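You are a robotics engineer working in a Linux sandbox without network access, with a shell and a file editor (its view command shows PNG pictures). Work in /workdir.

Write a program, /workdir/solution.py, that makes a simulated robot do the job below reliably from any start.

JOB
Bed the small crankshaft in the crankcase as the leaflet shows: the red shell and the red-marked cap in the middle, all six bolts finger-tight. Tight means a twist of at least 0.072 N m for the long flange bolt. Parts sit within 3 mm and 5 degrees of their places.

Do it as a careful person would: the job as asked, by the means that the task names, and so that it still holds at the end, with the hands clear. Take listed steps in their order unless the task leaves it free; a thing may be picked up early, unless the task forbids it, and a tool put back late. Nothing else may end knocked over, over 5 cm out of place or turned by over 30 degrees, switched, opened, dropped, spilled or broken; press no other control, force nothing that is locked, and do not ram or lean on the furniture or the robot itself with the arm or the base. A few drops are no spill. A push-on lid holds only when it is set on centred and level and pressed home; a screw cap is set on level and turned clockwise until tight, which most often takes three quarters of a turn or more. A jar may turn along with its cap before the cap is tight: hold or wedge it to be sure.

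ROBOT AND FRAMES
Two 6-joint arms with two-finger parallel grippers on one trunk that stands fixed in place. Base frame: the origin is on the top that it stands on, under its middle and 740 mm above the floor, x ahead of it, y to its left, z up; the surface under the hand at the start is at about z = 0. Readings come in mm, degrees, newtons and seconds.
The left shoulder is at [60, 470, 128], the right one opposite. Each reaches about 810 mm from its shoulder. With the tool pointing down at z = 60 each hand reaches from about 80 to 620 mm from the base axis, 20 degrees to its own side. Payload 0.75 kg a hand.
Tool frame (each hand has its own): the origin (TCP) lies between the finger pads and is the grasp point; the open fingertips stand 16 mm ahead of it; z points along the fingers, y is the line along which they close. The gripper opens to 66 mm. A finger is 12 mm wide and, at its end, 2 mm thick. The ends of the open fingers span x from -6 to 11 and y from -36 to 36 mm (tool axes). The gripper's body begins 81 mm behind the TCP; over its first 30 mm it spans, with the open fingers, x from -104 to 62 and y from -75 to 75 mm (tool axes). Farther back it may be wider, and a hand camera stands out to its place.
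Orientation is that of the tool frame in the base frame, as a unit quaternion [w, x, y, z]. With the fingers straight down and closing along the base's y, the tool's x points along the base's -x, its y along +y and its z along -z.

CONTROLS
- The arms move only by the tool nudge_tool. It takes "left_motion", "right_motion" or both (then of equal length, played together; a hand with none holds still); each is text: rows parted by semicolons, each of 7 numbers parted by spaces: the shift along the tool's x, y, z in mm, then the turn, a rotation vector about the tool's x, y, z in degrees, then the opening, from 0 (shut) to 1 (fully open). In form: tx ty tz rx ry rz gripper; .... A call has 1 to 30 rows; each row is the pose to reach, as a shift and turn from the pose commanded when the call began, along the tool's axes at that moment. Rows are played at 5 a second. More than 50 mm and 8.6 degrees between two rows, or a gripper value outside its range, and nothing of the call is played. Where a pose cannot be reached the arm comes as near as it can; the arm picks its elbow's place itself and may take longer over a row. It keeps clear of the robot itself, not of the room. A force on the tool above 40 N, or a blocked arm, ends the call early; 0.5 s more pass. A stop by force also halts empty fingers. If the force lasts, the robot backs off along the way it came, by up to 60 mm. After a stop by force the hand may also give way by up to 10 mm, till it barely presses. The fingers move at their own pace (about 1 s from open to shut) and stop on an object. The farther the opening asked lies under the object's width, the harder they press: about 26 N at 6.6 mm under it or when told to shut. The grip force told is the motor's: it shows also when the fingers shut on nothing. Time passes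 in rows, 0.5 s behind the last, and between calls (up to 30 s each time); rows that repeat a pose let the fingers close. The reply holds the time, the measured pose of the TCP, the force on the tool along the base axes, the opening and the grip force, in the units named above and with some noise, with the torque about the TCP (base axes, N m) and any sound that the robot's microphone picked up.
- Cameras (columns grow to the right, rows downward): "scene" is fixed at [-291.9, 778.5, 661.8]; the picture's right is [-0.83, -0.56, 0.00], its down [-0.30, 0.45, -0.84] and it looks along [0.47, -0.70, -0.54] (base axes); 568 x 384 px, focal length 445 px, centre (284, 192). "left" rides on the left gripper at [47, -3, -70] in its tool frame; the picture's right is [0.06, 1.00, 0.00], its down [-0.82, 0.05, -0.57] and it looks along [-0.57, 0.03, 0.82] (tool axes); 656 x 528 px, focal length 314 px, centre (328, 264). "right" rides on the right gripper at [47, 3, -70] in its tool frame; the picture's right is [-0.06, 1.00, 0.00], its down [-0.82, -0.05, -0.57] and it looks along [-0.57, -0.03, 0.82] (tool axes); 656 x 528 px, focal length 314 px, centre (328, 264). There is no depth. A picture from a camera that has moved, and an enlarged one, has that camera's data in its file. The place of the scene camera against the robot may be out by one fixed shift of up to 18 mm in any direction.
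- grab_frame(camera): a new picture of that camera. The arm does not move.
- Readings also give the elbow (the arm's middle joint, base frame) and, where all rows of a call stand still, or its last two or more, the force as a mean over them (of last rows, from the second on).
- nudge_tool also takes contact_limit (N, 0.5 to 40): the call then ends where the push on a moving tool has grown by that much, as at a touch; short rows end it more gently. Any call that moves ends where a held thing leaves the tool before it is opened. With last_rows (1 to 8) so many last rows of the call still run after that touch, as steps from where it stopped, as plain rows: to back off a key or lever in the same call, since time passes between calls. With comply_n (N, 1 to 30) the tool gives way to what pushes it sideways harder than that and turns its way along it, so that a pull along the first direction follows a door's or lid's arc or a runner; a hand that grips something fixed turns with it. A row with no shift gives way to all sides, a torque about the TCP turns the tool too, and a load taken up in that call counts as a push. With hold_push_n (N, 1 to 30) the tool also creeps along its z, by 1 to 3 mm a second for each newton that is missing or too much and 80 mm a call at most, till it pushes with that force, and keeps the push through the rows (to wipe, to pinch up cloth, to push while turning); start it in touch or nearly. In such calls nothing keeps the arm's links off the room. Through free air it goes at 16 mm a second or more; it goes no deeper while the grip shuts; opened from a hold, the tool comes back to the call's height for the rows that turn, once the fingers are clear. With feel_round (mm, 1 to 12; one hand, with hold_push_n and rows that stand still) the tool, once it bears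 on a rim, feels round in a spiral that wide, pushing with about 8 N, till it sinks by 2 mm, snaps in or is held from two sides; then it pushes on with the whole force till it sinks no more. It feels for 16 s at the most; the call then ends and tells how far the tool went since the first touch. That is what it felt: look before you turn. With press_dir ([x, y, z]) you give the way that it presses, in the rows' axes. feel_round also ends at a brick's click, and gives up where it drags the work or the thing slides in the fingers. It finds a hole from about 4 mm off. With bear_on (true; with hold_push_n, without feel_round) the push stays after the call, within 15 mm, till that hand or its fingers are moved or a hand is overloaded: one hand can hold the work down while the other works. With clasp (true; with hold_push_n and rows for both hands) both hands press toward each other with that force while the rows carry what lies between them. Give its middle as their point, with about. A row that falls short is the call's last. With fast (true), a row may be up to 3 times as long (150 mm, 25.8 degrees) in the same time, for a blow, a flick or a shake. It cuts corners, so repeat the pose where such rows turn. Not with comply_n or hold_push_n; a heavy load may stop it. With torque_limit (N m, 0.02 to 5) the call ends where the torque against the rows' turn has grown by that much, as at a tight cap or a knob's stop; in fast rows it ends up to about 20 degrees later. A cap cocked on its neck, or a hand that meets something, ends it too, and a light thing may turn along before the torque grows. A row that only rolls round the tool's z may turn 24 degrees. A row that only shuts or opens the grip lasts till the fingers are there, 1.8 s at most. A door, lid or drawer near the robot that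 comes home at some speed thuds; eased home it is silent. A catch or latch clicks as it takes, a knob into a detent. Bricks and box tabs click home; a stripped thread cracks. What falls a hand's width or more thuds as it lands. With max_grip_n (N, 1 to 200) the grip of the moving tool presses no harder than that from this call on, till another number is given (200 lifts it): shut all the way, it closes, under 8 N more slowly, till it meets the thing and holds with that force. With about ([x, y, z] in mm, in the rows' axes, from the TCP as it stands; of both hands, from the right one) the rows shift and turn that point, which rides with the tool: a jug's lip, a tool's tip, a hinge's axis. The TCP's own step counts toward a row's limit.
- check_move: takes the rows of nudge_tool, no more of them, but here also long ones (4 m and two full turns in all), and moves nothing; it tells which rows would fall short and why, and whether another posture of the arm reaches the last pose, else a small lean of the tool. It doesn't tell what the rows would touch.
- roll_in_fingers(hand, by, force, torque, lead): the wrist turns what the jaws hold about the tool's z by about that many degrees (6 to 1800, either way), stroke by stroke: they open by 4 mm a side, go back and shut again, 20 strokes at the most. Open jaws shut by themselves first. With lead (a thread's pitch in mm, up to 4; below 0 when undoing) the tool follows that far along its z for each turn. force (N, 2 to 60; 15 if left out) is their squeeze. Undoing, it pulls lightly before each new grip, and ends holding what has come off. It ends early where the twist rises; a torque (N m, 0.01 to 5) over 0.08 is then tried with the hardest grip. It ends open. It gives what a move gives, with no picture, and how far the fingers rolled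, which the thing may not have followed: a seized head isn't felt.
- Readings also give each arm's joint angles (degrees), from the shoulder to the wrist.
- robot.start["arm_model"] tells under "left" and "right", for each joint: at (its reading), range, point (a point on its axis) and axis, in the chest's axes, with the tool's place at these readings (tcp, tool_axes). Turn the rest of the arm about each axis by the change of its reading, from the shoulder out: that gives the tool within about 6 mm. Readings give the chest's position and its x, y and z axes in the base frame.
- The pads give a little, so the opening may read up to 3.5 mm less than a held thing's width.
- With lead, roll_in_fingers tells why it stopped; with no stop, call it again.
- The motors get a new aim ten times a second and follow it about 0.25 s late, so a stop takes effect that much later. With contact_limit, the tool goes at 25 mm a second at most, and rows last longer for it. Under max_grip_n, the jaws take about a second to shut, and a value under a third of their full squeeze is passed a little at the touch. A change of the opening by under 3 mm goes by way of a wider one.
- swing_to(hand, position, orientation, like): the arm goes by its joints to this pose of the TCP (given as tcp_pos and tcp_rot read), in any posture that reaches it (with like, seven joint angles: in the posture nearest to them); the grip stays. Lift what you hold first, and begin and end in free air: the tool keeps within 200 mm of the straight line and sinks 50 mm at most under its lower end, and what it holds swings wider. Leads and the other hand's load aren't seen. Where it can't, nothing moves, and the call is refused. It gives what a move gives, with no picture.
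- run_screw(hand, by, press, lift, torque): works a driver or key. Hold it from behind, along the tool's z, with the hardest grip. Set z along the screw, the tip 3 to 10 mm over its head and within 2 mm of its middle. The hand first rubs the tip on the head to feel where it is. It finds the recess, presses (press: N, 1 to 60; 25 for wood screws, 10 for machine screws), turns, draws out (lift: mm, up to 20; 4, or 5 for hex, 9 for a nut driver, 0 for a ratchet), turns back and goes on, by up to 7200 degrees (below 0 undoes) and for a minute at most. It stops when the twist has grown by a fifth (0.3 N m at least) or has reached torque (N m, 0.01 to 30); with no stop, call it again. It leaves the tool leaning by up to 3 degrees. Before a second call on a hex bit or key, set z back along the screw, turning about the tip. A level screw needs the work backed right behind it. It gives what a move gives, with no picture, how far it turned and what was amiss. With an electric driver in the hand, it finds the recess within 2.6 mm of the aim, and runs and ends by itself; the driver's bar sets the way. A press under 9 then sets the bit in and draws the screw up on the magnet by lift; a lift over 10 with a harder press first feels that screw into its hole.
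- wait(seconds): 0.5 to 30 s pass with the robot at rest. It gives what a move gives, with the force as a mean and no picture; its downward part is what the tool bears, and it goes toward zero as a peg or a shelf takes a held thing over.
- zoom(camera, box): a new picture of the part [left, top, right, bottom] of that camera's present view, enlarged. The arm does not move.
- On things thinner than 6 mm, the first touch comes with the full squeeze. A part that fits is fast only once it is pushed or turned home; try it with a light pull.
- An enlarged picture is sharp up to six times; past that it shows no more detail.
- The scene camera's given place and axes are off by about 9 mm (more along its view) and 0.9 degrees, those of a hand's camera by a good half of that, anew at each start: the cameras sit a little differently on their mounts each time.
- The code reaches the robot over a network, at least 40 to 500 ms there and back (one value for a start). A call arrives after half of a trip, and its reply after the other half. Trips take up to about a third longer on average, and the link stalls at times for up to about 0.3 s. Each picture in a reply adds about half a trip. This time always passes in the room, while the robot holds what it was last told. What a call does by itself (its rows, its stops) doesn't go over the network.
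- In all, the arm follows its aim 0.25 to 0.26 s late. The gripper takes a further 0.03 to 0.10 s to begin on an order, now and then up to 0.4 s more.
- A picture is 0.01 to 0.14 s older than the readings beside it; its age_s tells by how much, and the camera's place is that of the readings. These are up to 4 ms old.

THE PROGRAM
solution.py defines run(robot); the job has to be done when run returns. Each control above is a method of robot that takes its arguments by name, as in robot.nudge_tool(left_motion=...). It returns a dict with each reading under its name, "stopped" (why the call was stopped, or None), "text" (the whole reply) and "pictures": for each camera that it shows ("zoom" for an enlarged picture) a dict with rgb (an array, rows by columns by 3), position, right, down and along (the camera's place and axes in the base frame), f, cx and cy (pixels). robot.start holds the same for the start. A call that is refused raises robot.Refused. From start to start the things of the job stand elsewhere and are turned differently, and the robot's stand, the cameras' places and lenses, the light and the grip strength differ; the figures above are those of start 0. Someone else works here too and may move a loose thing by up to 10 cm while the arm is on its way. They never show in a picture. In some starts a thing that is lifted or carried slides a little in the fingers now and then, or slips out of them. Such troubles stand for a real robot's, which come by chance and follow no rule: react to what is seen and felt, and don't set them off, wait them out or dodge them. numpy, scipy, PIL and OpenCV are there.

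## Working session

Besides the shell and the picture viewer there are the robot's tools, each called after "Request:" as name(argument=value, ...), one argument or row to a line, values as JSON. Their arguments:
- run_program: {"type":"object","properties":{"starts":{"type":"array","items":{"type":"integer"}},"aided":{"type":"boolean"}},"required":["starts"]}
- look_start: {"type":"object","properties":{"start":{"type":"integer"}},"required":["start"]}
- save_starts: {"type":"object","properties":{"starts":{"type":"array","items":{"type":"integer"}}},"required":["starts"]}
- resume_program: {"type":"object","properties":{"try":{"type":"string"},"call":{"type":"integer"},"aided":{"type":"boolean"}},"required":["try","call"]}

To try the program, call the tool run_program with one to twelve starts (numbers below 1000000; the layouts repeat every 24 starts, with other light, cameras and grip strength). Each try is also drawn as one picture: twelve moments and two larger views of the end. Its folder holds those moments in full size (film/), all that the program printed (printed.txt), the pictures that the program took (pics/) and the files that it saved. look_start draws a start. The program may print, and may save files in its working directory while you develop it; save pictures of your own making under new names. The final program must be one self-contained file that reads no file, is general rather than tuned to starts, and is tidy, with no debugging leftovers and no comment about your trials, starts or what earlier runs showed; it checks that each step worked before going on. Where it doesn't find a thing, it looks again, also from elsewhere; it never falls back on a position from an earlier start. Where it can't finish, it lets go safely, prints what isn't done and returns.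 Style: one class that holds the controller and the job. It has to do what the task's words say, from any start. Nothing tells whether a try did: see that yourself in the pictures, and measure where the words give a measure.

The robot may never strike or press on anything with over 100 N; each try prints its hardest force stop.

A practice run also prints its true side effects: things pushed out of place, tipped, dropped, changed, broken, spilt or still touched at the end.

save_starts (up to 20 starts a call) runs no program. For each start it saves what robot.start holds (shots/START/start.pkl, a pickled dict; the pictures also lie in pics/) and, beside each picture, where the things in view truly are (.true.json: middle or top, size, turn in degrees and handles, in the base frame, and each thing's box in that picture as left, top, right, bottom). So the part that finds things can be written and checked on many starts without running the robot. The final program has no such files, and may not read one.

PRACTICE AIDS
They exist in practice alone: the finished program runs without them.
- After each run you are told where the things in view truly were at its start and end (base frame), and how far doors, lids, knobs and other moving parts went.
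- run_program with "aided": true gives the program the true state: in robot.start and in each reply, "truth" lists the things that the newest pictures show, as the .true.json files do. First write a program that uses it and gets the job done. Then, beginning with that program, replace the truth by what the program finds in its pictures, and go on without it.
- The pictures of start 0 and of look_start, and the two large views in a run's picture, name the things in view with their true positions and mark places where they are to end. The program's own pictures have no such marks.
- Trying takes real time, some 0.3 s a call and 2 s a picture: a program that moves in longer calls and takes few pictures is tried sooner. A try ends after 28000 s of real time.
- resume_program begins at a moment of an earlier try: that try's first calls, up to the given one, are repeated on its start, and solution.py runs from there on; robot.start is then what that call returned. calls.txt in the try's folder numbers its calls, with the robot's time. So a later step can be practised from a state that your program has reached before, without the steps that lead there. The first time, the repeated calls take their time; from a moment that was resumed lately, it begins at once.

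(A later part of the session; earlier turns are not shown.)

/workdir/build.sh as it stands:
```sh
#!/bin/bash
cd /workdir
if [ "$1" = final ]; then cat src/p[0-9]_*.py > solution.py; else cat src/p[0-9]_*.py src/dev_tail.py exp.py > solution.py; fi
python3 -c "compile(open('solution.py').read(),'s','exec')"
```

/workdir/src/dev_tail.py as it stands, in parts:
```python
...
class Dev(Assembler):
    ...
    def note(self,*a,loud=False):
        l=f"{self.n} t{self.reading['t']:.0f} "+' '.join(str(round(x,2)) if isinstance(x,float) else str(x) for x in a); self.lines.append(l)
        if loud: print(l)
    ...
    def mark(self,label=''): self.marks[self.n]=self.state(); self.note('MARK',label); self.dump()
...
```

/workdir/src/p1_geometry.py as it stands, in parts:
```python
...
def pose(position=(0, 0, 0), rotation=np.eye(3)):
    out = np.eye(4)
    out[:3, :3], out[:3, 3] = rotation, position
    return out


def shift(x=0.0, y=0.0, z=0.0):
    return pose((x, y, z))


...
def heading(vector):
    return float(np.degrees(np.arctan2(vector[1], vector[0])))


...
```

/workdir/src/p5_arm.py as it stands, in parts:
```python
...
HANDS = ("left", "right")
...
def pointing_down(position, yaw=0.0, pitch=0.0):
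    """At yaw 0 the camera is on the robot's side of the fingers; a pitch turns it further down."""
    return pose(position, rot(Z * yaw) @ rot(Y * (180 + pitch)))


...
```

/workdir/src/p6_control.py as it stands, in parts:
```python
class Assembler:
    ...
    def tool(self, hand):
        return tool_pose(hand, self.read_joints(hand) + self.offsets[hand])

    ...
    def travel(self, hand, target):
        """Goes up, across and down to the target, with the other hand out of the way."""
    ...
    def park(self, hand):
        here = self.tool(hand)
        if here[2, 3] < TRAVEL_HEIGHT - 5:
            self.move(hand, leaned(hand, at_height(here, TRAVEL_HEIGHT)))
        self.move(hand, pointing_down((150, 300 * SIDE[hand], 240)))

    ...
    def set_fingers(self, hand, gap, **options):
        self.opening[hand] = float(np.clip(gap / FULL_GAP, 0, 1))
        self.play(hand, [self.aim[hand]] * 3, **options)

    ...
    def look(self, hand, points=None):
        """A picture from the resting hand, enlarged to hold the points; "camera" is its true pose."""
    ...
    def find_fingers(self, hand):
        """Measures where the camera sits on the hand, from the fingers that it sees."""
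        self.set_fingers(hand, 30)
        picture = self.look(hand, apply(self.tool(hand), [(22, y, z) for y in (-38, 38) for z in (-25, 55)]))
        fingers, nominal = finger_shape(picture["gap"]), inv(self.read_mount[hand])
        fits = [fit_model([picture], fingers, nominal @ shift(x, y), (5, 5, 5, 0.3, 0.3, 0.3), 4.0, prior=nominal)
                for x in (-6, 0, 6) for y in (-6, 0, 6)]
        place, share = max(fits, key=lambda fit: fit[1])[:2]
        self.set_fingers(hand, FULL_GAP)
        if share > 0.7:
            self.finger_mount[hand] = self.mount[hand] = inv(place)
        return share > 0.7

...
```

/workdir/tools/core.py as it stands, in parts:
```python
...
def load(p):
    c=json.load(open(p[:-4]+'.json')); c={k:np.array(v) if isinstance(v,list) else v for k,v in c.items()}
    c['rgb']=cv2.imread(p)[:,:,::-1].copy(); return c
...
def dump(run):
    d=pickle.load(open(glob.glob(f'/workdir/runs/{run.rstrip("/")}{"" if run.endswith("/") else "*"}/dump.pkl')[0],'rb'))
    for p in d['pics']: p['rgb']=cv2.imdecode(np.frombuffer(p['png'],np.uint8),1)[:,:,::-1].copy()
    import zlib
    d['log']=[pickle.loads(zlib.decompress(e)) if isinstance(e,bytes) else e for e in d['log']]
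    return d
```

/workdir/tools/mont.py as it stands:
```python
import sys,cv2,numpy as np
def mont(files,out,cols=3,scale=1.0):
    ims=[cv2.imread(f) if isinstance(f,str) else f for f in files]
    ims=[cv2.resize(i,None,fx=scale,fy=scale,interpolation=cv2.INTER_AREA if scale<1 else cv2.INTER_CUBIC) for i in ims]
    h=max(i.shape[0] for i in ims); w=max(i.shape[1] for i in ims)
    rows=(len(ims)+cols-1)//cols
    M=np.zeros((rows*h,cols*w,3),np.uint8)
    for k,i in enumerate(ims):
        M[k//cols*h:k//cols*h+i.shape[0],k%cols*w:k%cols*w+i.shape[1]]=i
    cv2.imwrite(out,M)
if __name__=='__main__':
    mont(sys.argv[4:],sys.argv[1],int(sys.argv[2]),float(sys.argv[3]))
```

Request:
run_program(
  starts=[14,18,30,38,37,59,12,43,48,35],
)

```text
start 14: the program ran to its end; ended at 231 s after 106 calls; force stops 0; side effects: none; picture: runs/034_start14/film.png
truly, at the start (base frame, mm): small crankshaft middle [200.0, 296.0, 42.0], turned -91.0 degrees; copper bearing shell middle [113.0, 354.0, 21.0], turned -119.0 degrees; narrow main cap middle [94.0, -141.0, 14.0], turned -97.0 degrees; wide main cap middle [218.0, -178.0, 14.0], turned -98.0 degrees; narrow main cap middle [170.0, -290.0, 14.0], turned -85.0 degrees; long flange bolt middle [-1.0, -220.0, 29.0], turned -79.0 degrees; long flange bolt middle [44.0, -211.0, 29.0], turned -79.0 degrees; long flange bolt middle [8.0, -265.0, 29.0], turned -79.0 degrees; long flange bolt middle [53.0, -256.0, 29.0], turned -79.0 degrees; long flange bolt middle [17.0, -310.0, 29.0], turned -79.0 degrees; long flange bolt middle [62.0, -301.0, 29.0], turned -79.0 degrees; grey bench bin middle [590.0, 500.0, 38.0], turned -94.0 degrees; crankshaft holder middle [200.0, 286.0, 19.0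], turned -91.0 degrees; leaflet middle [417.0, -90.0, 133.0], turned -88.0 degrees; shell holder middle [88.0, 309.0, 12.0], turned -119.0 degrees
truly, at the end (base frame, mm): small crankshaft middle [200.0, 296.0, 42.0], turned -91.0 degrees; copper bearing shell middle [113.0, 354.0, 21.0], turned -119.0 degrees; narrow main cap middle [94.0, -141.0, 14.0], turned -97.0 degrees; red bearing shell middle [64.0, 263.0, 21.0], turned -119.0 degrees; wide main cap middle [218.0, -178.0, 14.0], turned -98.0 degrees; copper bearing shell middle [88.0, 309.0, 21.0], turned -119.0 degrees; narrow main cap middle [170.0, -290.0, 14.0], turned -85.0 degrees; long flange bolt middle [-1.0, -220.0, 29.0], turned -79.0 degrees; long flange bolt middle [44.0, -211.0, 29.0], turned -79.0 degrees; long flange bolt middle [8.0, -265.0, 29.0], turned -79.0 degrees; long flange bolt middle [53.0, -256.0, 29.0], turned -79.0 degrees; long flange bolt middle [17.0, -310.0, 29.0], turned -79.0 degrees; long flange bolt middle [62.0, -301.0, 29.0], turned -79.0 degrees; crankshaft holder middle [200.0, 286.0, 19.0], turned -91.0 degrees; shell holder middle [88.0, 309.0, 12.0], turned -119.0 degrees; long bolt holder middle [30.0, -260.0, 15.0], turned -79.0 degrees
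real 323 cpu 59 MB 258

start 18: the program ran to its end; ended at 216 s after 103 calls; force stops 0; side effects: none; picture: runs/034_start18/film.png
truly, at the start (base frame, mm): small crankshaft middle [201.0, 326.0, 42.0], turned -105.0 degrees; copper bearing shell middle [-8.0, 265.0, 21.0], turned -84.0 degrees; narrow main cap middle [322.0, -266.0, 14.0], turned -119.0 degrees; red bearing shell middle [3.0, 161.0, 21.0], turned -84.0 degrees; wide main cap middle [181.0, -228.0, 14.0], turned -107.0 degrees; copper bearing shell middle [-2.0, 213.0, 21.0], turned -84.0 degrees; narrow main cap middle [115.0, -356.0, 14.0], turned -97.0 degrees; long flange bolt middle [13.0, -197.0, 29.0], turned -59.0 degrees; long flange bolt middle [52.0, -173.0, 29.0], turned -59.0 degrees; long flange bolt middle [36.0, -236.0, 29.0], turned -59.0 degrees; long flange bolt middle [76.0, -213.0, 29.0], turned -59.0 degrees; long flange bolt middle [60.0, -276.0, 29.0], turned -59.0 degrees; long flange bolt middle [99.0, -252.0, 29.0], turned -59.0 degrees; grey bench bin middle [590.0, 450.0, 38.0], turned -94.0 degrees; crankshaft holder middle [199.0, 317.0, 19.0], turned -105.0 degrees; leaflet middle [405.0, 85.0, 133.0], turned -99.0 degrees
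truly, at the end (base frame, mm): small crankshaft middle [201.0, 326.0, 42.0], turned -105.0 degrees; copper bearing shell middle [-8.0, 265.0, 21.0], turned -84.0 degrees; narrow main cap middle [322.0, -266.0, 14.0], turned -119.0 degrees; red bearing shell middle [3.0, 161.0, 21.0], turned -84.0 degrees; wide main cap middle [181.0, -228.0, 14.0], turned -107.0 degrees; copper bearing shell middle [-2.0, 213.0, 21.0], turned -84.0 degrees; narrow main cap middle [115.0, -356.0, 14.0], turned -97.0 degrees; long flange bolt middle [13.0, -197.0, 29.0], turned -59.0 degrees; long flange bolt middle [52.0, -173.0, 29.0], turned -59.0 degrees; long flange bolt middle [36.0, -236.0, 29.0], turned -59.0 degrees; long flange bolt middle [76.0, -213.0, 29.0], turned -59.0 degrees; long flange bolt middle [60.0, -276.0, 29.0], turned -59.0 degrees; long flange bolt middle [99.0, -252.0, 29.0], turned -59.0 degrees; crankshaft holder middle [199.0, 317.0, 19.0], turned -105.0 degrees; long bolt holder middle [56.0, -225.0, 15.0], turned -59.0 degrees; shell holder middle [-2.0, 213.0, 12.0], turned -84.0 degrees
real 299 cpu 45 MB 258

start 30: the program ran to its end; ended at 230 s after 106 calls; force stops 0; side effects: none; picture: runs/034_start30/film.png
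truly, at the start (base frame, mm): small crankshaft middle [195.0, 285.0, 42.0], turned -78.0 degrees; copper bearing shell middle [19.0, 243.0, 21.0], turned -61.0 degrees; narrow main cap middle [184.0, -198.0, 14.0], turned -62.0 degrees; red bearing shell middle [70.0, 153.0, 21.0], turned -61.0 degrees; wide main cap middle [272.0, -191.0, 14.0], turned -93.0 degrees; copper bearing shell middle [44.0, 198.0, 21.0], turned -61.0 degrees; narrow main cap middle [204.0, -271.0, 14.0], turned -110.0 degrees; long flange bolt middle [36.0, -202.0, 29.0], turned -111.0 degrees; long flange bolt middle [79.0, -219.0, 29.0], turned -111.0 degrees; long flange bolt middle [19.0, -245.0, 29.0], turned -111.0 degrees; long flange bolt middle [62.0, -262.0, 29.0], turned -111.0 degrees; long flange bolt middle [2.0, -288.0, 29.0], turned -111.0 degrees; long flange bolt middle [45.0, -305.0, 29.0], turned -111.0 degrees; crankshaft holder middle [197.0, 275.0, 19.0], turned -78.0 degrees; leaflet middle [477.0, -72.0, 133.0], turned -76.0 degrees; grey bench bin middle [590.0, 450.0, 38.0], turned -94.0 degrees
truly, at the end (base frame, mm): small crankshaft middle [195.0, 285.0, 42.0], turned -78.0 degrees; copper bearing shell middle [19.0, 243.0, 21.0], turned -61.0 degrees; narrow main cap middle [184.0, -198.0, 14.0], turned -62.0 degrees; red bearing shell middle [70.0, 153.0, 21.0], turned -61.0 degrees; wide main cap middle [272.0, -191.0, 14.0], turned -93.0 degrees; copper bearing shell middle [44.0, 198.0, 21.0], turned -61.0 degrees; narrow main cap middle [204.0, -271.0, 14.0], turned -110.0 degrees; long flange bolt middle [36.0, -202.0, 29.0], turned -111.0 degrees; long flange bolt middle [79.0, -219.0, 29.0], turned -111.0 degrees; long flange bolt middle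 [19.0, -245.0, 29.0], turned -111.0 degrees; long flange bolt middle [62.0, -262.0, 29.0], turned -111.0 degrees; long flange bolt middle [2.0, -288.0, 29.0], turned -111.0 degrees; long flange bolt middle [45.0, -305.0, 29.0], turned -111.0 degrees; crankshaft holder middle [197.0, 275.0, 19.0], turned -78.0 degrees; long bolt holder middle [41.0, -254.0, 15.0], turned -111.0 degrees; shell holder middle [44.0, 198.0, 12.0], turned -61.0 degrees
real 288 cpu 43 MB 259

start 38: the program ran to its end; ended at 209 s after 100 calls; force stops 0; side effects: none; picture: runs/034_start38/film.png
truly, at the start (base frame, mm): small crankshaft middle [200.0, 296.0, 42.0], turned -91.0 degrees; copper bearing shell middle [113.0, 354.0, 21.0], turned -119.0 degrees; narrow main cap middle [94.0, -141.0, 14.0], turned -97.0 degrees; red bearing shell middle [64.0, 263.0, 21.0], turned -119.0 degrees; wide main cap middle [218.0, -178.0, 14.0], turned -98.0 degrees; copper bearing shell middle [88.0, 309.0, 21.0], turned -119.0 degrees; narrow main cap middle [170.0, -290.0, 14.0], turned -85.0 degrees; long flange bolt middle [-1.0, -220.0, 29.0], turned -79.0 degrees; long flange bolt middle [44.0, -211.0, 29.0], turned -79.0 degrees; long flange bolt middle [8.0, -265.0, 29.0], turned -79.0 degrees; long flange bolt middle [53.0, -256.0, 29.0], turned -79.0 degrees; long flange bolt middle [17.0, -310.0, 29.0], turned -79.0 degrees; long flange bolt middle [62.0, -301.0, 29.0], turned -79.0 degrees; grey bench bin middle [590.0, 500.0, 38.0], turned -94.0 degrees; crankshaft holder middle [200.0, 286.0, 19.0], turned -91.0 degrees; leaflet middle [417.0, -90.0, 133.0], turned -88.0 degrees
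truly, at the end (base frame, mm): small crankshaft middle [200.0, 296.0, 42.0], turned -91.0 degrees; copper bearing shell middle [113.0, 354.0, 21.0], turned -119.0 degrees; narrow main cap middle [94.0, -141.0, 14.0], turned -97.0 degrees; red bearing shell middle [64.0, 263.0, 21.0], turned -119.0 degrees; wide main cap middle [218.0, -178.0, 14.0], turned -98.0 degrees; copper bearing shell middle [88.0, 309.0, 21.0], turned -119.0 degrees; narrow main cap middle [170.0, -290.0, 14.0], turned -85.0 degrees; long flange bolt middle [-1.0, -220.0, 29.0], turned -79.0 degrees; long flange bolt middle [44.0, -211.0, 29.0], turned -79.0 degrees; long flange bolt middle [8.0, -265.0, 29.0], turned -79.0 degrees; long flange bolt middle [53.0, -256.0, 29.0], turned -79.0 degrees; long flange bolt middle [17.0, -310.0, 29.0], turned -79.0 degrees; long flange bolt middle [62.0, -301.0, 29.0], turned -79.0 degrees; crankshaft holder middle [200.0, 286.0, 19.0], turned -91.0 degrees; shell holder middle [88.0, 309.0, 12.0], turned -119.0 degrees; long bolt holder middle [30.0, -260.0, 15.0], turned -79.0 degrees
real 292 cpu 44 MB 259

start 37: the program ran to its end; ended at 218 s after 105 calls; force stops 0; side effects: none; picture: runs/034_start37/film.png
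truly, at the start (base frame, mm): small crankshaft middle [241.0, 391.0, 42.0], turned -117.0 degrees; copper bearing shell middle [16.0, 281.0, 21.0], turned -99.0 degrees; narrow main cap middle [305.0, -130.0, 14.0], turned -49.0 degrees; red bearing shell middle [-1.0, 178.0, 21.0], turned -99.0 degrees; wide main cap middle [187.0, -70.0, 14.0], turned -86.0 degrees; copper bearing shell middle [8.0, 229.0, 21.0], turned -99.0 degrees; narrow main cap middle [131.0, -247.0, 14.0], turned -74.0 degrees; long flange bolt middle [69.0, -89.0, 29.0], turned -92.0 degrees; long flange bolt middle [115.0, -91.0, 29.0], turned -92.0 degrees; long flange bolt middle [67.0, -135.0, 29.0], turned -92.0 degrees; long flange bolt middle [113.0, -137.0, 29.0], turned -92.0 degrees; long flange bolt middle [65.0, -181.0, 29.0], turned -92.0 degrees; long flange bolt middle [111.0, -183.0, 29.0], turned -92.0 degrees; leaflet middle [464.0, -31.0, 133.0], turned -92.0 degrees; long bolt holder middle [90.0, -136.0, 15.0], turned -92.0 degrees; crankshaft holder middle [237.0, 382.0, 19.0], turned -117.0 degrees
truly, at the end (base frame, mm): small crankshaft middle [241.0, 391.0, 42.0], turned -117.0 degrees; copper bearing shell middle [16.0, 281.0, 21.0], turned -99.0 degrees; narrow main cap middle [305.0, -130.0, 14.0], turned -49.0 degrees; red bearing shell middle [-1.0, 178.0, 21.0], turned -99.0 degrees; wide main cap middle [187.0, -70.0, 14.0], turned -86.0 degrees; copper bearing shell middle [8.0, 229.0, 21.0], turned -99.0 degrees; narrow main cap middle [131.0, -247.0, 14.0], turned -74.0 degrees; long flange bolt middle [69.0, -89.0, 29.0], turned -92.0 degrees; long flange bolt middle [115.0, -91.0, 29.0], turned -92.0 degrees; long flange bolt middle [67.0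, -135.0, 29.0], turned -92.0 degrees; long flange bolt middle [113.0, -137.0, 29.0], turned -92.0 degrees; long flange bolt middle [65.0, -181.0, 29.0], turned -92.0 degrees; long flange bolt middle [111.0, -183.0, 29.0], turned -92.0 degrees; crankshaft holder middle [237.0, 382.0, 19.0], turned -117.0 degrees; long bolt holder middle [90.0, -136.0, 15.0], turned -92.0 degrees; shell holder middle [8.0, 229.0, 12.0], turned -99.0 degrees
real 288 cpu 44 MB 259

start 59: the program ran to its end; ended at 256 s after 101 calls; force stops 0; side effects: none; picture: runs/034_start59/film.png
truly, at the start (base frame, mm): small crankshaft middle [47.0, -249.0, 42.0], turned 83.0 degrees; copper bearing shell middle [261.0, -265.0, 21.0], turned 110.0 degrees; narrow main cap middle [37.0, 295.0, 14.0], turned 100.0 degrees; red bearing shell middle [226.0, -167.0, 21.0], turned 110.0 degrees; wide main cap middle [65.0, 211.0, 14.0], turned 92.0 degrees; copper bearing shell middle [244.0, -216.0, 21.0], turned 110.0 degrees; narrow main cap middle [209.0, 245.0, 14.0], turned 54.0 degrees; long flange bolt middle [341.0, 151.0, 29.0], turned 89.0 degrees; long flange bolt middle [295.0, 151.0, 29.0], turned 89.0 degrees; long flange bolt middle [341.0, 197.0, 29.0], turned 89.0 degrees; long flange bolt middle [295.0, 197.0, 29.0], turned 89.0 degrees; long flange bolt middle [342.0, 243.0, 29.0], turned 89.0 degrees; long flange bolt middle [296.0, 243.0, 29.0], turned 89.0 degrees; long bolt holder middle [318.0, 197.0, 15.0], turned 89.0 degrees; shell holder middle [244.0, -216.0, 12.0], turned 110.0 degrees; crankshaft holder middle [48.0, -240.0, 19.0], turned 83.0 degrees
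truly, at the end (base frame, mm): small crankshaft middle [47.0, -249.0, 42.0], turned 83.0 degrees; copper bearing shell middle [261.0, -265.0, 21.0], turned 110.0 degrees; narrow main cap middle [37.0, 295.0, 14.0], turned 100.0 degrees; red bearing shell middle [226.0, -167.0, 21.0], turned 110.0 degrees; wide main cap middle [65.0, 211.0, 14.0], turned 92.0 degrees; copper bearing shell middle [244.0, -216.0, 21.0], turned 110.0 degrees; narrow main cap middle [209.0, 245.0, 14.0], turned 54.0 degrees; long flange bolt middle [341.0, 151.0, 29.0], turned 89.0 degrees; long flange bolt middle [295.0, 151.0, 29.0], turned 89.0 degrees; long flange bolt middle [341.0, 197.0, 29.0], turned 89.0 degrees; long flange bolt middle [295.0, 197.0, 29.0], turned 89.0 degrees; crankshaft holder middle [48.0, -240.0, 19.0], turned 83.0 degrees; shell holder middle [244.0, -216.0, 12.0], turned 110.0 degrees; long bolt holder middle [318.0, 197.0, 15.0], turned 89.0 degrees; leaflet middle [-189.0, 36.0, 133.0], turned 86.0 degrees; grey bench bin middle [-290.0, -450.0, 38.0], turned 86.0 degrees
real 328 cpu 49 MB 258

start 12: the program ran to its end; ended at 218 s after 99 calls; force stops 0; side effects: none; picture: runs/034_start12/film.png
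truly, at the start (base frame, mm): small crankshaft middle [185.0, 332.0, 42.0], turned -87.0 degrees; copper bearing shell middle [-33.0, 280.0, 21.0], turned -59.0 degrees; narrow main cap middle [134.0, -175.0, 14.0], turned -80.0 degrees; red bearing shell middle [21.0, 192.0, 21.0], turned -59.0 degrees; wide main cap middle [239.0, -195.0, 14.0], turned -91.0 degrees; copper bearing shell middle [-6.0, 236.0, 21.0], turned -59.0 degrees; narrow main cap middle [141.0, -292.0, 14.0], turned -79.0 degrees; long flange bolt middle [18.0, -237.0, 29.0], turned -89.0 degrees; long flange bolt middle [64.0, -236.0, 29.0], turned -89.0 degrees; long flange bolt middle [18.0, -283.0, 29.0], turned -89.0 degrees; long flange bolt middle [64.0, -282.0, 29.0], turned -89.0 degrees; long flange bolt middle [19.0, -329.0, 29.0], turned -89.0 degrees; long flange bolt middle [65.0, -328.0, 29.0], turned -89.0 degrees; grey bench bin middle [590.0, 450.0, 38.0], turned -94.0 degrees; crankshaft holder middle [185.0, 322.0, 19.0], turned -87.0 degrees; leaflet middle [444.0, -44.0, 133.0], turned -73.0 degrees
truly, at the end (base frame, mm): small crankshaft middle [185.0, 332.0, 42.0], turned -87.0 degrees; copper bearing shell middle [-33.0, 280.0, 21.0], turned -59.0 degrees; narrow main cap middle [134.0, -175.0, 14.0], turned -80.0 degrees; red bearing shell middle [21.0, 192.0, 21.0], turned -59.0 degrees; wide main cap middle [239.0, -195.0, 14.0], turned -91.0 degrees; copper bearing shell middle [-6.0, 236.0, 21.0], turned -59.0 degrees; narrow main cap middle [141.0, -292.0, 14.0], turned -79.0 degrees; long flange bolt middle [18.0, -237.0, 29.0], turned -89.0 degrees; long flange bolt middle [64.0, -236.0, 29.0], turned -89.0 degrees; long flange bolt middle [18.0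, -283.0, 29.0], turned -89.0 degrees; long flange bolt middle [64.0, -282.0, 29.0], turned -89.0 degrees; long flange bolt middle [19.0, -329.0, 29.0], turned -89.0 degrees; long flange bolt middle [65.0, -328.0, 29.0], turned -89.0 degrees; crankshaft holder middle [185.0, 322.0, 19.0], turned -87.0 degrees; long bolt holder middle [41.0, -282.0, 15.0], turned -89.0 degrees; shell holder middle [-6.0, 236.0, 12.0], turned -59.0 degrees
real 284 cpu 41 MB 258

start 43: the program ran to its end; ended at 255 s after 107 calls; force stops 0; side effects: none; picture: runs/034_start43/film.png
truly, at the start (base frame, mm): small crankshaft middle [255.0, 417.0, 42.0], turned -96.0 degrees; copper bearing shell middle [118.0, 353.0, 21.0], turned -106.0 degrees; narrow main cap middle [260.0, -197.0, 14.0], turned -86.0 degrees; red bearing shell middle [88.0, 253.0, 21.0], turned -106.0 degrees; wide main cap middle [277.0, -57.0, 14.0], turned -62.0 degrees; copper bearing shell middle [103.0, 303.0, 21.0], turned -106.0 degrees; narrow main cap middle [116.0, -286.0, 14.0], turned -107.0 degrees; long flange bolt middle [102.0, -100.0, 29.0], turned -124.0 degrees; long flange bolt middle [140.0, -125.0, 29.0], turned -124.0 degrees; long flange bolt middle [76.0, -138.0, 29.0], turned -124.0 degrees; long flange bolt middle [114.0, -164.0, 29.0], turned -124.0 degrees; long flange bolt middle [51.0, -176.0, 29.0], turned -124.0 degrees; long flange bolt middle [89.0, -202.0, 29.0], turned -124.0 degrees; leaflet middle [463.0, -11.0, 133.0], turned -94.0 degrees; long bolt holder middle [95.0, -151.0, 15.0], turned -124.0 degrees; crankshaft holder middle [254.0, 407.0, 19.0], turned -96.0 degrees
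truly, at the end (base frame, mm): small crankshaft middle [255.0, 417.0, 42.0], turned -96.0 degrees; copper bearing shell middle [118.0, 353.0, 21.0], turned -106.0 degrees; narrow main cap middle [260.0, -197.0, 14.0], turned -86.0 degrees; red bearing shell middle [88.0, 253.0, 21.0], turned -106.0 degrees; wide main cap middle [277.0, -57.0, 14.0], turned -62.0 degrees; copper bearing shell middle [103.0, 303.0, 21.0], turned -106.0 degrees; narrow main cap middle [116.0, -286.0, 14.0], turned -107.0 degrees; long flange bolt middle [102.0, -100.0, 29.0], turned -124.0 degrees; long flange bolt middle [140.0, -125.0, 29.0], turned -124.0 degrees; long flange bolt middle [76.0, -138.0, 29.0], turned -124.0 degrees; long flange bolt middle [114.0, -164.0, 29.0], turned -124.0 degrees; long flange bolt middle [51.0, -176.0, 29.0], turned -124.0 degrees; long flange bolt middle [89.0, -202.0, 29.0], turned -124.0 degrees; crankshaft holder middle [254.0, 407.0, 19.0], turned -96.0 degrees; shell holder middle [103.0, 303.0, 12.0], turned -106.0 degrees; long bolt holder middle [95.0, -151.0, 15.0], turned -124.0 degrees
real 336 cpu 54 MB 260

start 48: the program ran to its end; ended at 223 s after 99 calls; force stops 0; side effects: none; picture: runs/034_start48/film.png
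truly, at the start (base frame, mm): small crankshaft middle [281.0, 310.0, 42.0], turned -94.0 degrees; copper bearing shell middle [51.0, 317.0, 21.0], turned -54.0 degrees; narrow main cap middle [226.0, -263.0, 14.0], turned -58.0 degrees; red bearing shell middle [112.0, 232.0, 21.0], turned -54.0 degrees; wide main cap middle [248.0, -192.0, 14.0], turned -120.0 degrees; narrow main cap middle [206.0, -374.0, 14.0], turned -69.0 degrees; long flange bolt middle [25.0, -214.0, 29.0], turned -83.0 degrees; long flange bolt middle [71.0, -208.0, 29.0], turned -83.0 degrees; long flange bolt middle [31.0, -260.0, 29.0], turned -83.0 degrees; long flange bolt middle [76.0, -254.0, 29.0], turned -83.0 degrees; long flange bolt middle [37.0, -305.0, 29.0], turned -83.0 degrees; long flange bolt middle [82.0, -299.0, 29.0], turned -83.0 degrees; leaflet middle [430.0, -146.0, 133.0], turned -97.0 degrees; grey bench bin middle [590.0, 450.0, 38.0], turned -94.0 degrees; crankshaft holder middle [280.0, 301.0, 19.0], turned -94.0 degrees; long bolt holder middle [54.0, -257.0, 15.0], turned -83.0 degrees
truly, at the end (base frame, mm): small crankshaft middle [281.0, 310.0, 42.0], turned -94.0 degrees; copper bearing shell middle [51.0, 317.0, 21.0], turned -54.0 degrees; narrow main cap middle [226.0, -263.0, 14.0], turned -58.0 degrees; red bearing shell middle [112.0, 232.0, 21.0], turned -54.0 degrees; wide main cap middle [248.0, -192.0, 14.0], turned -120.0 degrees; copper bearing shell middle [82.0, 274.0, 21.0], turned -54.0 degrees; narrow main cap middle [206.0, -374.0, 14.0], turned -69.0 degrees; long flange bolt middle [25.0, -214.0, 29.0], turned -83.0 degrees; long flange bolt middle [71.0, -208.0, 29.0], turned -83.0 degrees; long flange bolt middle [31.0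, -260.0, 29.0], turned -83.0 degrees; long flange bolt middle [76.0, -254.0, 29.0], turned -83.0 degrees; long flange bolt middle [37.0, -305.0, 29.0], turned -83.0 degrees; long flange bolt middle [82.0, -299.0, 29.0], turned -83.0 degrees; crankshaft holder middle [280.0, 301.0, 19.0], turned -94.0 degrees; long bolt holder middle [54.0, -257.0, 15.0], turned -83.0 degrees; shell holder middle [82.0, 274.0, 12.0], turned -54.0 degrees
real 280 cpu 42 MB 258

start 35: the program ran to its end; ended at 233 s after 104 calls; force stops 0; side effects: none; picture: runs/034_start35/film.png
truly, at the start (base frame, mm): small crankshaft middle [47.0, -249.0, 42.0], turned 83.0 degrees; copper bearing shell middle [261.0, -265.0, 21.0], turned 110.0 degrees; narrow main cap middle [37.0, 295.0, 14.0], turned 100.0 degrees; red bearing shell middle [226.0, -167.0, 21.0], turned 110.0 degrees; wide main cap middle [65.0, 211.0, 14.0], turned 92.0 degrees; copper bearing shell middle [244.0, -216.0, 21.0], turned 110.0 degrees; narrow main cap middle [209.0, 245.0, 14.0], turned 54.0 degrees; long flange bolt middle [341.0, 151.0, 29.0], turned 89.0 degrees; long flange bolt middle [295.0, 151.0, 29.0], turned 89.0 degrees; long flange bolt middle [341.0, 197.0, 29.0], turned 89.0 degrees; long flange bolt middle [295.0, 197.0, 29.0], turned 89.0 degrees; long flange bolt middle [342.0, 243.0, 29.0], turned 89.0 degrees; long flange bolt middle [296.0, 243.0, 29.0], turned 89.0 degrees; shell holder middle [244.0, -216.0, 12.0], turned 110.0 degrees; long bolt holder middle [318.0, 197.0, 15.0], turned 89.0 degrees; crankshaft holder middle [48.0, -240.0, 19.0], turned 83.0 degrees
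truly, at the end (base frame, mm): small crankshaft middle [47.0, -249.0, 42.0], turned 83.0 degrees; copper bearing shell middle [261.0, -265.0, 21.0], turned 110.0 degrees; narrow main cap middle [37.0, 295.0, 14.0], turned 100.0 degrees; red bearing shell middle [226.0, -167.0, 21.0], turned 110.0 degrees; wide main cap middle [65.0, 211.0, 14.0], turned 92.0 degrees; copper bearing shell middle [244.0, -216.0, 21.0], turned 110.0 degrees; narrow main cap middle [209.0, 245.0, 14.0], turned 54.0 degrees; long flange bolt middle [341.0, 151.0, 29.0], turned 89.0 degrees; long flange bolt middle [295.0, 151.0, 29.0], turned 89.0 degrees; long flange bolt middle [341.0, 197.0, 29.0], turned 89.0 degrees; long flange bolt middle [295.0, 197.0, 29.0], turned 89.0 degrees; long flange bolt middle [342.0, 243.0, 29.0], turned 89.0 degrees; long flange bolt middle [296.0, 243.0, 29.0], turned 89.0 degrees; crankshaft holder middle [48.0, -240.0, 19.0], turned 83.0 degrees; shell holder middle [244.0, -216.0, 12.0], turned 110.0 degrees; long bolt holder middle [318.0, 197.0, 15.0], turned 89.0 degrees
real 311 cpu 51 MB 258
```

```bash
cd /workdir; awk 'NR%2==0' /tmp/mon.txt | head -30 | tr '\n' ';'; for r in runs/032*; do echo; echo $r; grep -E "spot|standing" $r/notes.txt | awk '{printf "%s %s %s; ", substr($3,1,2),substr($4,1,5),$6}'; done
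```

```text
runs/032*awk: fatal: cannot open file `/tmp/mon.txt' for reading: No such file or directory
grep: runs/032*/notes.txt: No such file or directory
```

```bash
cd /workdir
for r in runs/034*; do echo -n "${r:14} "; grep -E "spot" $r/notes.txt | awk '{printf "%s %s; ", substr($4,1,4),$6}'; echo -n " || "; grep -E "standing" $r/notes.txt | awk '{printf "%s %s %s; ", substr($4,1,4),$6,$NF}'; echo; done; python3 - <<'E'
import sys; sys.path.insert(0,'/workdir/tools')
from core import *
for r in sorted(glob.glob('runs/034*')):
    d=pickle.load(open(r+'/dump.pkl','rb'))['state']
    print(r[14:],[sum(v[0]==h for v in d['case_views']) for h in HANDS],d['case'][:3,3].round(),round(heading(d['case'][:3,0]),1),[ (d['mount'][h][:3,3]-d['read_mount'][h][:3,3]).round(1) for h in HANDS],[t['slot'][1,3] for t in d['things'] if t['kind']=='red shell'],[t['place'][:2,3].round() for t in d['things'] if t['kind'] in('red shell','wide cap')])
E
```

```text
12 shel 0.92; cran 0.68; bolt 0.69; wide 0.74; narr 0.79; narr 0.78;  || shel 0.88 -0.7]; bolt 0.8 0.1]; wide 0.87 0.4]; narr 0.9 0.3]; narr 0.88 0.2]; cran 0.82 -0.2]; 
14 shel 0.56; cran 0.59; shel 0.88; cran 0.6; bolt 0.68; wide 0.74; narr 0.76; narr 0.69;  || shel 0.94 3.5]; bolt 0.8 1.5]; wide 0.85 1.0]; narr 0.87 0.6]; narr 0.83 1.7]; cran 0.71 1.5]; 
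18 shel 0.92; cran 0.72; bolt 0.65; wide 0.58; narr 0.61; wide 0.74; narr 0.61;  || shel 0.97 0.4]; bolt 0.77 0.1]; wide 0.79 -0.4]; narr 0.74 -0.0]; narr 0.79 -1.2]; cran 0.83 -1.2]; 
30 shel 0.73; cran 0.6; bolt 0.69; narr 0.64; narr 0.59; wide 0.64; narr 0.68;  || shel 0.93 -0.7]; bolt 0.75 -0.4]; wide 0.84 -0.4]; narr 0.78 -0.6]; narr 0.78 -0.5]; cran 0.76 -0.0]; 
35 wide 0.63; narr 0.61; narr 0.6; bolt 0.7; shel 0.55; cran 0.64; shel 0.79;  || shel 0.92 1.7]; bolt 0.83 0.1]; wide 0.69 -0.2]; narr 0.66 0.2]; narr 0.77 0.7]; cran 0.75 0.9]; 
37 shel 0.73; cran 0.62; bolt 0.68; narr 0.84; wide 0.83; narr 0.67;  || shel 0.86 1.5]; bolt 0.78 0.1]; wide 0.86 -0.1]; narr 0.8 0.3]; narr 0.94 -0.5]; cran 0.78 0.4]; 
38 shel 0.74; cran 0.67; bolt 0.67; wide 0.61; narr 0.7; narr 0.54; narr 0.68;  || shel 0.94 2.9]; bolt 0.76 1.6]; wide 0.86 0.7]; narr 0.8 0.3]; narr 0.79 1.6]; cran 0.8 1.0]; 
43 shel 0.54; shel 0.84; cran 0.66; bolt 0.7; narr 0.78; narr 0.67; wide 0.78;  || shel 0.9 2.9]; bolt 0.78 0.9]; wide 0.8 0.4]; narr 0.9 1.0]; narr 0.8 1.7]; cran 0.68 0.6]; 
48 shel 0.73; cran 0.67; bolt 0.71; wide 0.76; narr 0.78; narr 0.77;  || shel 0.97 0.6]; bolt 0.81 0.3]; wide 0.85 0.5]; narr 0.87 0.1]; narr 0.88 0.2]; cran 0.78 -0.2]; 
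59 wide 0.79; narr 0.79; narr 0.78; bolt 0.75; shel 0.85; cran 0.74;  || shel 0.97 1.4]; bolt 0.82 -0.0]; wide 0.94 1.3]; narr 0.72 0.5]; narr 0.82 0.7]; cran 0.81 0.3]; 
12 [7, 7] [157. -20.  72.] -0.4 [array([ 4.5, -3.4, -1.7]), array([-8.5, -0.1, 13.9])] [np.float64(-52.0)] [array([ 235., -195.]), array([ 20., 193.])]
14 [7, 7] [161.  31.  72.] -0.5 [array([-1. ,  2.2, -0.9]), array([-7.6,  0.8,  5.8])] [np.float64(-52.0)] [array([ 217., -178.]), array([ 66., 266.])]
18 [7, 7] [169. -19.  72.] 0.8 [array([ 0.2,  1. , -5.8]), array([-6.8,  0.7,  2.6])] [np.float64(-52.0)] [array([ 191., -229.]), array([ 10., 160.])]
30 [7, 7] [162. -19.  72.] 0.9 [array([1.5, 1.1, 7.1]), array([-0.6, -1.8, -1.2])] [np.float64(-52.0)] [array([ 274., -191.]), array([ 70., 153.])]
35 [7, 7] [145.  20.  72.] -179.9 [array([  7.2,  -2.6, -10. ]), array([ 0. , -3.3,  0.2])] [np.float64(-52.0)] [array([ 69., 211.]), array([ 232., -167.])]
37 [7, 7] [164.  79.  72.] -0.3 [array([-5.3,  0.6,  1.4]), array([-0.4,  2.3,  3.5])] [np.float64(-52.0)] [array([190., -72.]), array([  4., 178.])]
38 [7, 7] [161.  31.  72.] -0.3 [array([-2.3,  0.9, -2. ]), array([ 4.6, -0. , -3.3])] [np.float64(-52.0)] [array([ 217., -178.]), array([ 67., 266.])]
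43 [7, 7] [167.  79.  72.] -1.4 [array([  5.8,  -2. , -12. ]), array([-1.8, -0. , 11.8])] [np.float64(-52.0)] [array([281., -61.]), array([100., 256.])]
48 [7, 7] [167. -20.  72.] 0.3 [array([ 1.4,  4.4, -4.1]), array([  9.1,   6. , -13.9])] [np.float64(-52.0)] [array([ 255., -192.]), array([117., 232.])]
59 [7, 7] [143.  19.  72.] -179.5 [array([ 2.5, -1.9, -1.3]), array([-6. , -2.1, 12.2])] [np.float64(-52.0)] [array([ 67., 210.]), array([ 231., -167.])]
```

```bash
cd /workdir && ls runs/031_start35/pics | tail -42 | tr '\n' ' '; cat runs/031_start35/pics/$(ls runs/031_start35/pics | tail -2 | head -1) | head -c 600
```

```text
102_zoom.json 102_zoom.png 106_zoom.json 106_zoom.png 110_zoom.json 110_zoom.png 115_zoom.json 115_zoom.png 128_right.json 128_right.png 144_right.json 144_right.png 150_zoom.json 150_zoom.png 154_zoom.json 154_zoom.png 182_right.json 182_right.png 204_right.json 204_right.png 210_zoom.json 210_zoom.png 215_zoom.json 215_zoom.png 234_right.json 234_right.png 264_right.json 264_right.png 269_zoom.json 269_zoom.png 273_zoom.json 273_zoom.png 287_right.json 287_right.png 293_right.json 293_right.png 315_right.json 315_right.png 321_zoom.json 321_zoom.png 325_zoom.json 325_zoom.png {"position": [-8.0, 287.3, 154.9], "right": [-0.1962, 0.9805, -0.0058], "down": [0.8157, 0.1665, 0.554], "along": [0.5442, 0.104, -0.8325], "f": 784.4, "cx": 301.8, "cy": 569.6, "age_s": 0.034}
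```

```bash
cd /workdir && python3 - <<'E'
p='src/p6_control.py'; s=open(p).read()
a='''nominal @ shift(x, y), (5, 5, 5, 0.3, 0.3, 0.3), 4.0, prior=nominal)
                for x in (-6, 0, 6) for y in (-6, 0, 6)]'''
assert a in s
s=s.replace(a,'''nominal @ pose(start), (5, 5, 7, 0.3, 0.3, 0.3), 4.0, prior=nominal)
                for start in itertools.product((-6, 0, 6), (-6, 0, 6), (-9, 0, 9))]''')
open(p,'w').write(s)
E
cat > exp.py <<'E'
def experiment(d):
    plain=d.install
    def install(kind,*a):
        try: return plain(kind,*a)
        except RuntimeError as e:
            d.note('FAILED',kind,str(e),loud=True); d.mark('failed')
            part=next((t for t in d.things if t['held'] is not None),None)
            if part is None: raise
            h=min(HANDS,key=lambda h:d.opening[h]); d.load[h]=0
            d.set_fingers(h,66); here=d.tool(h); d.look(h)
            d.travel(h,pointing_down((here[0,3]-30,here[1,3],250))); d.look(h)
            d.things=[t for t in d.things if t is not part]
    for step in(d.prepare,d.fit_shells,d.fit_crankshaft,d.fit_caps,d.fit_bolts):
        d.mark(step.__name__); d.install=install
        try: step()
        finally: del d.install
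    for h in HANDS: d.park(h)
E
./build.sh
```

```text
(no output)
```

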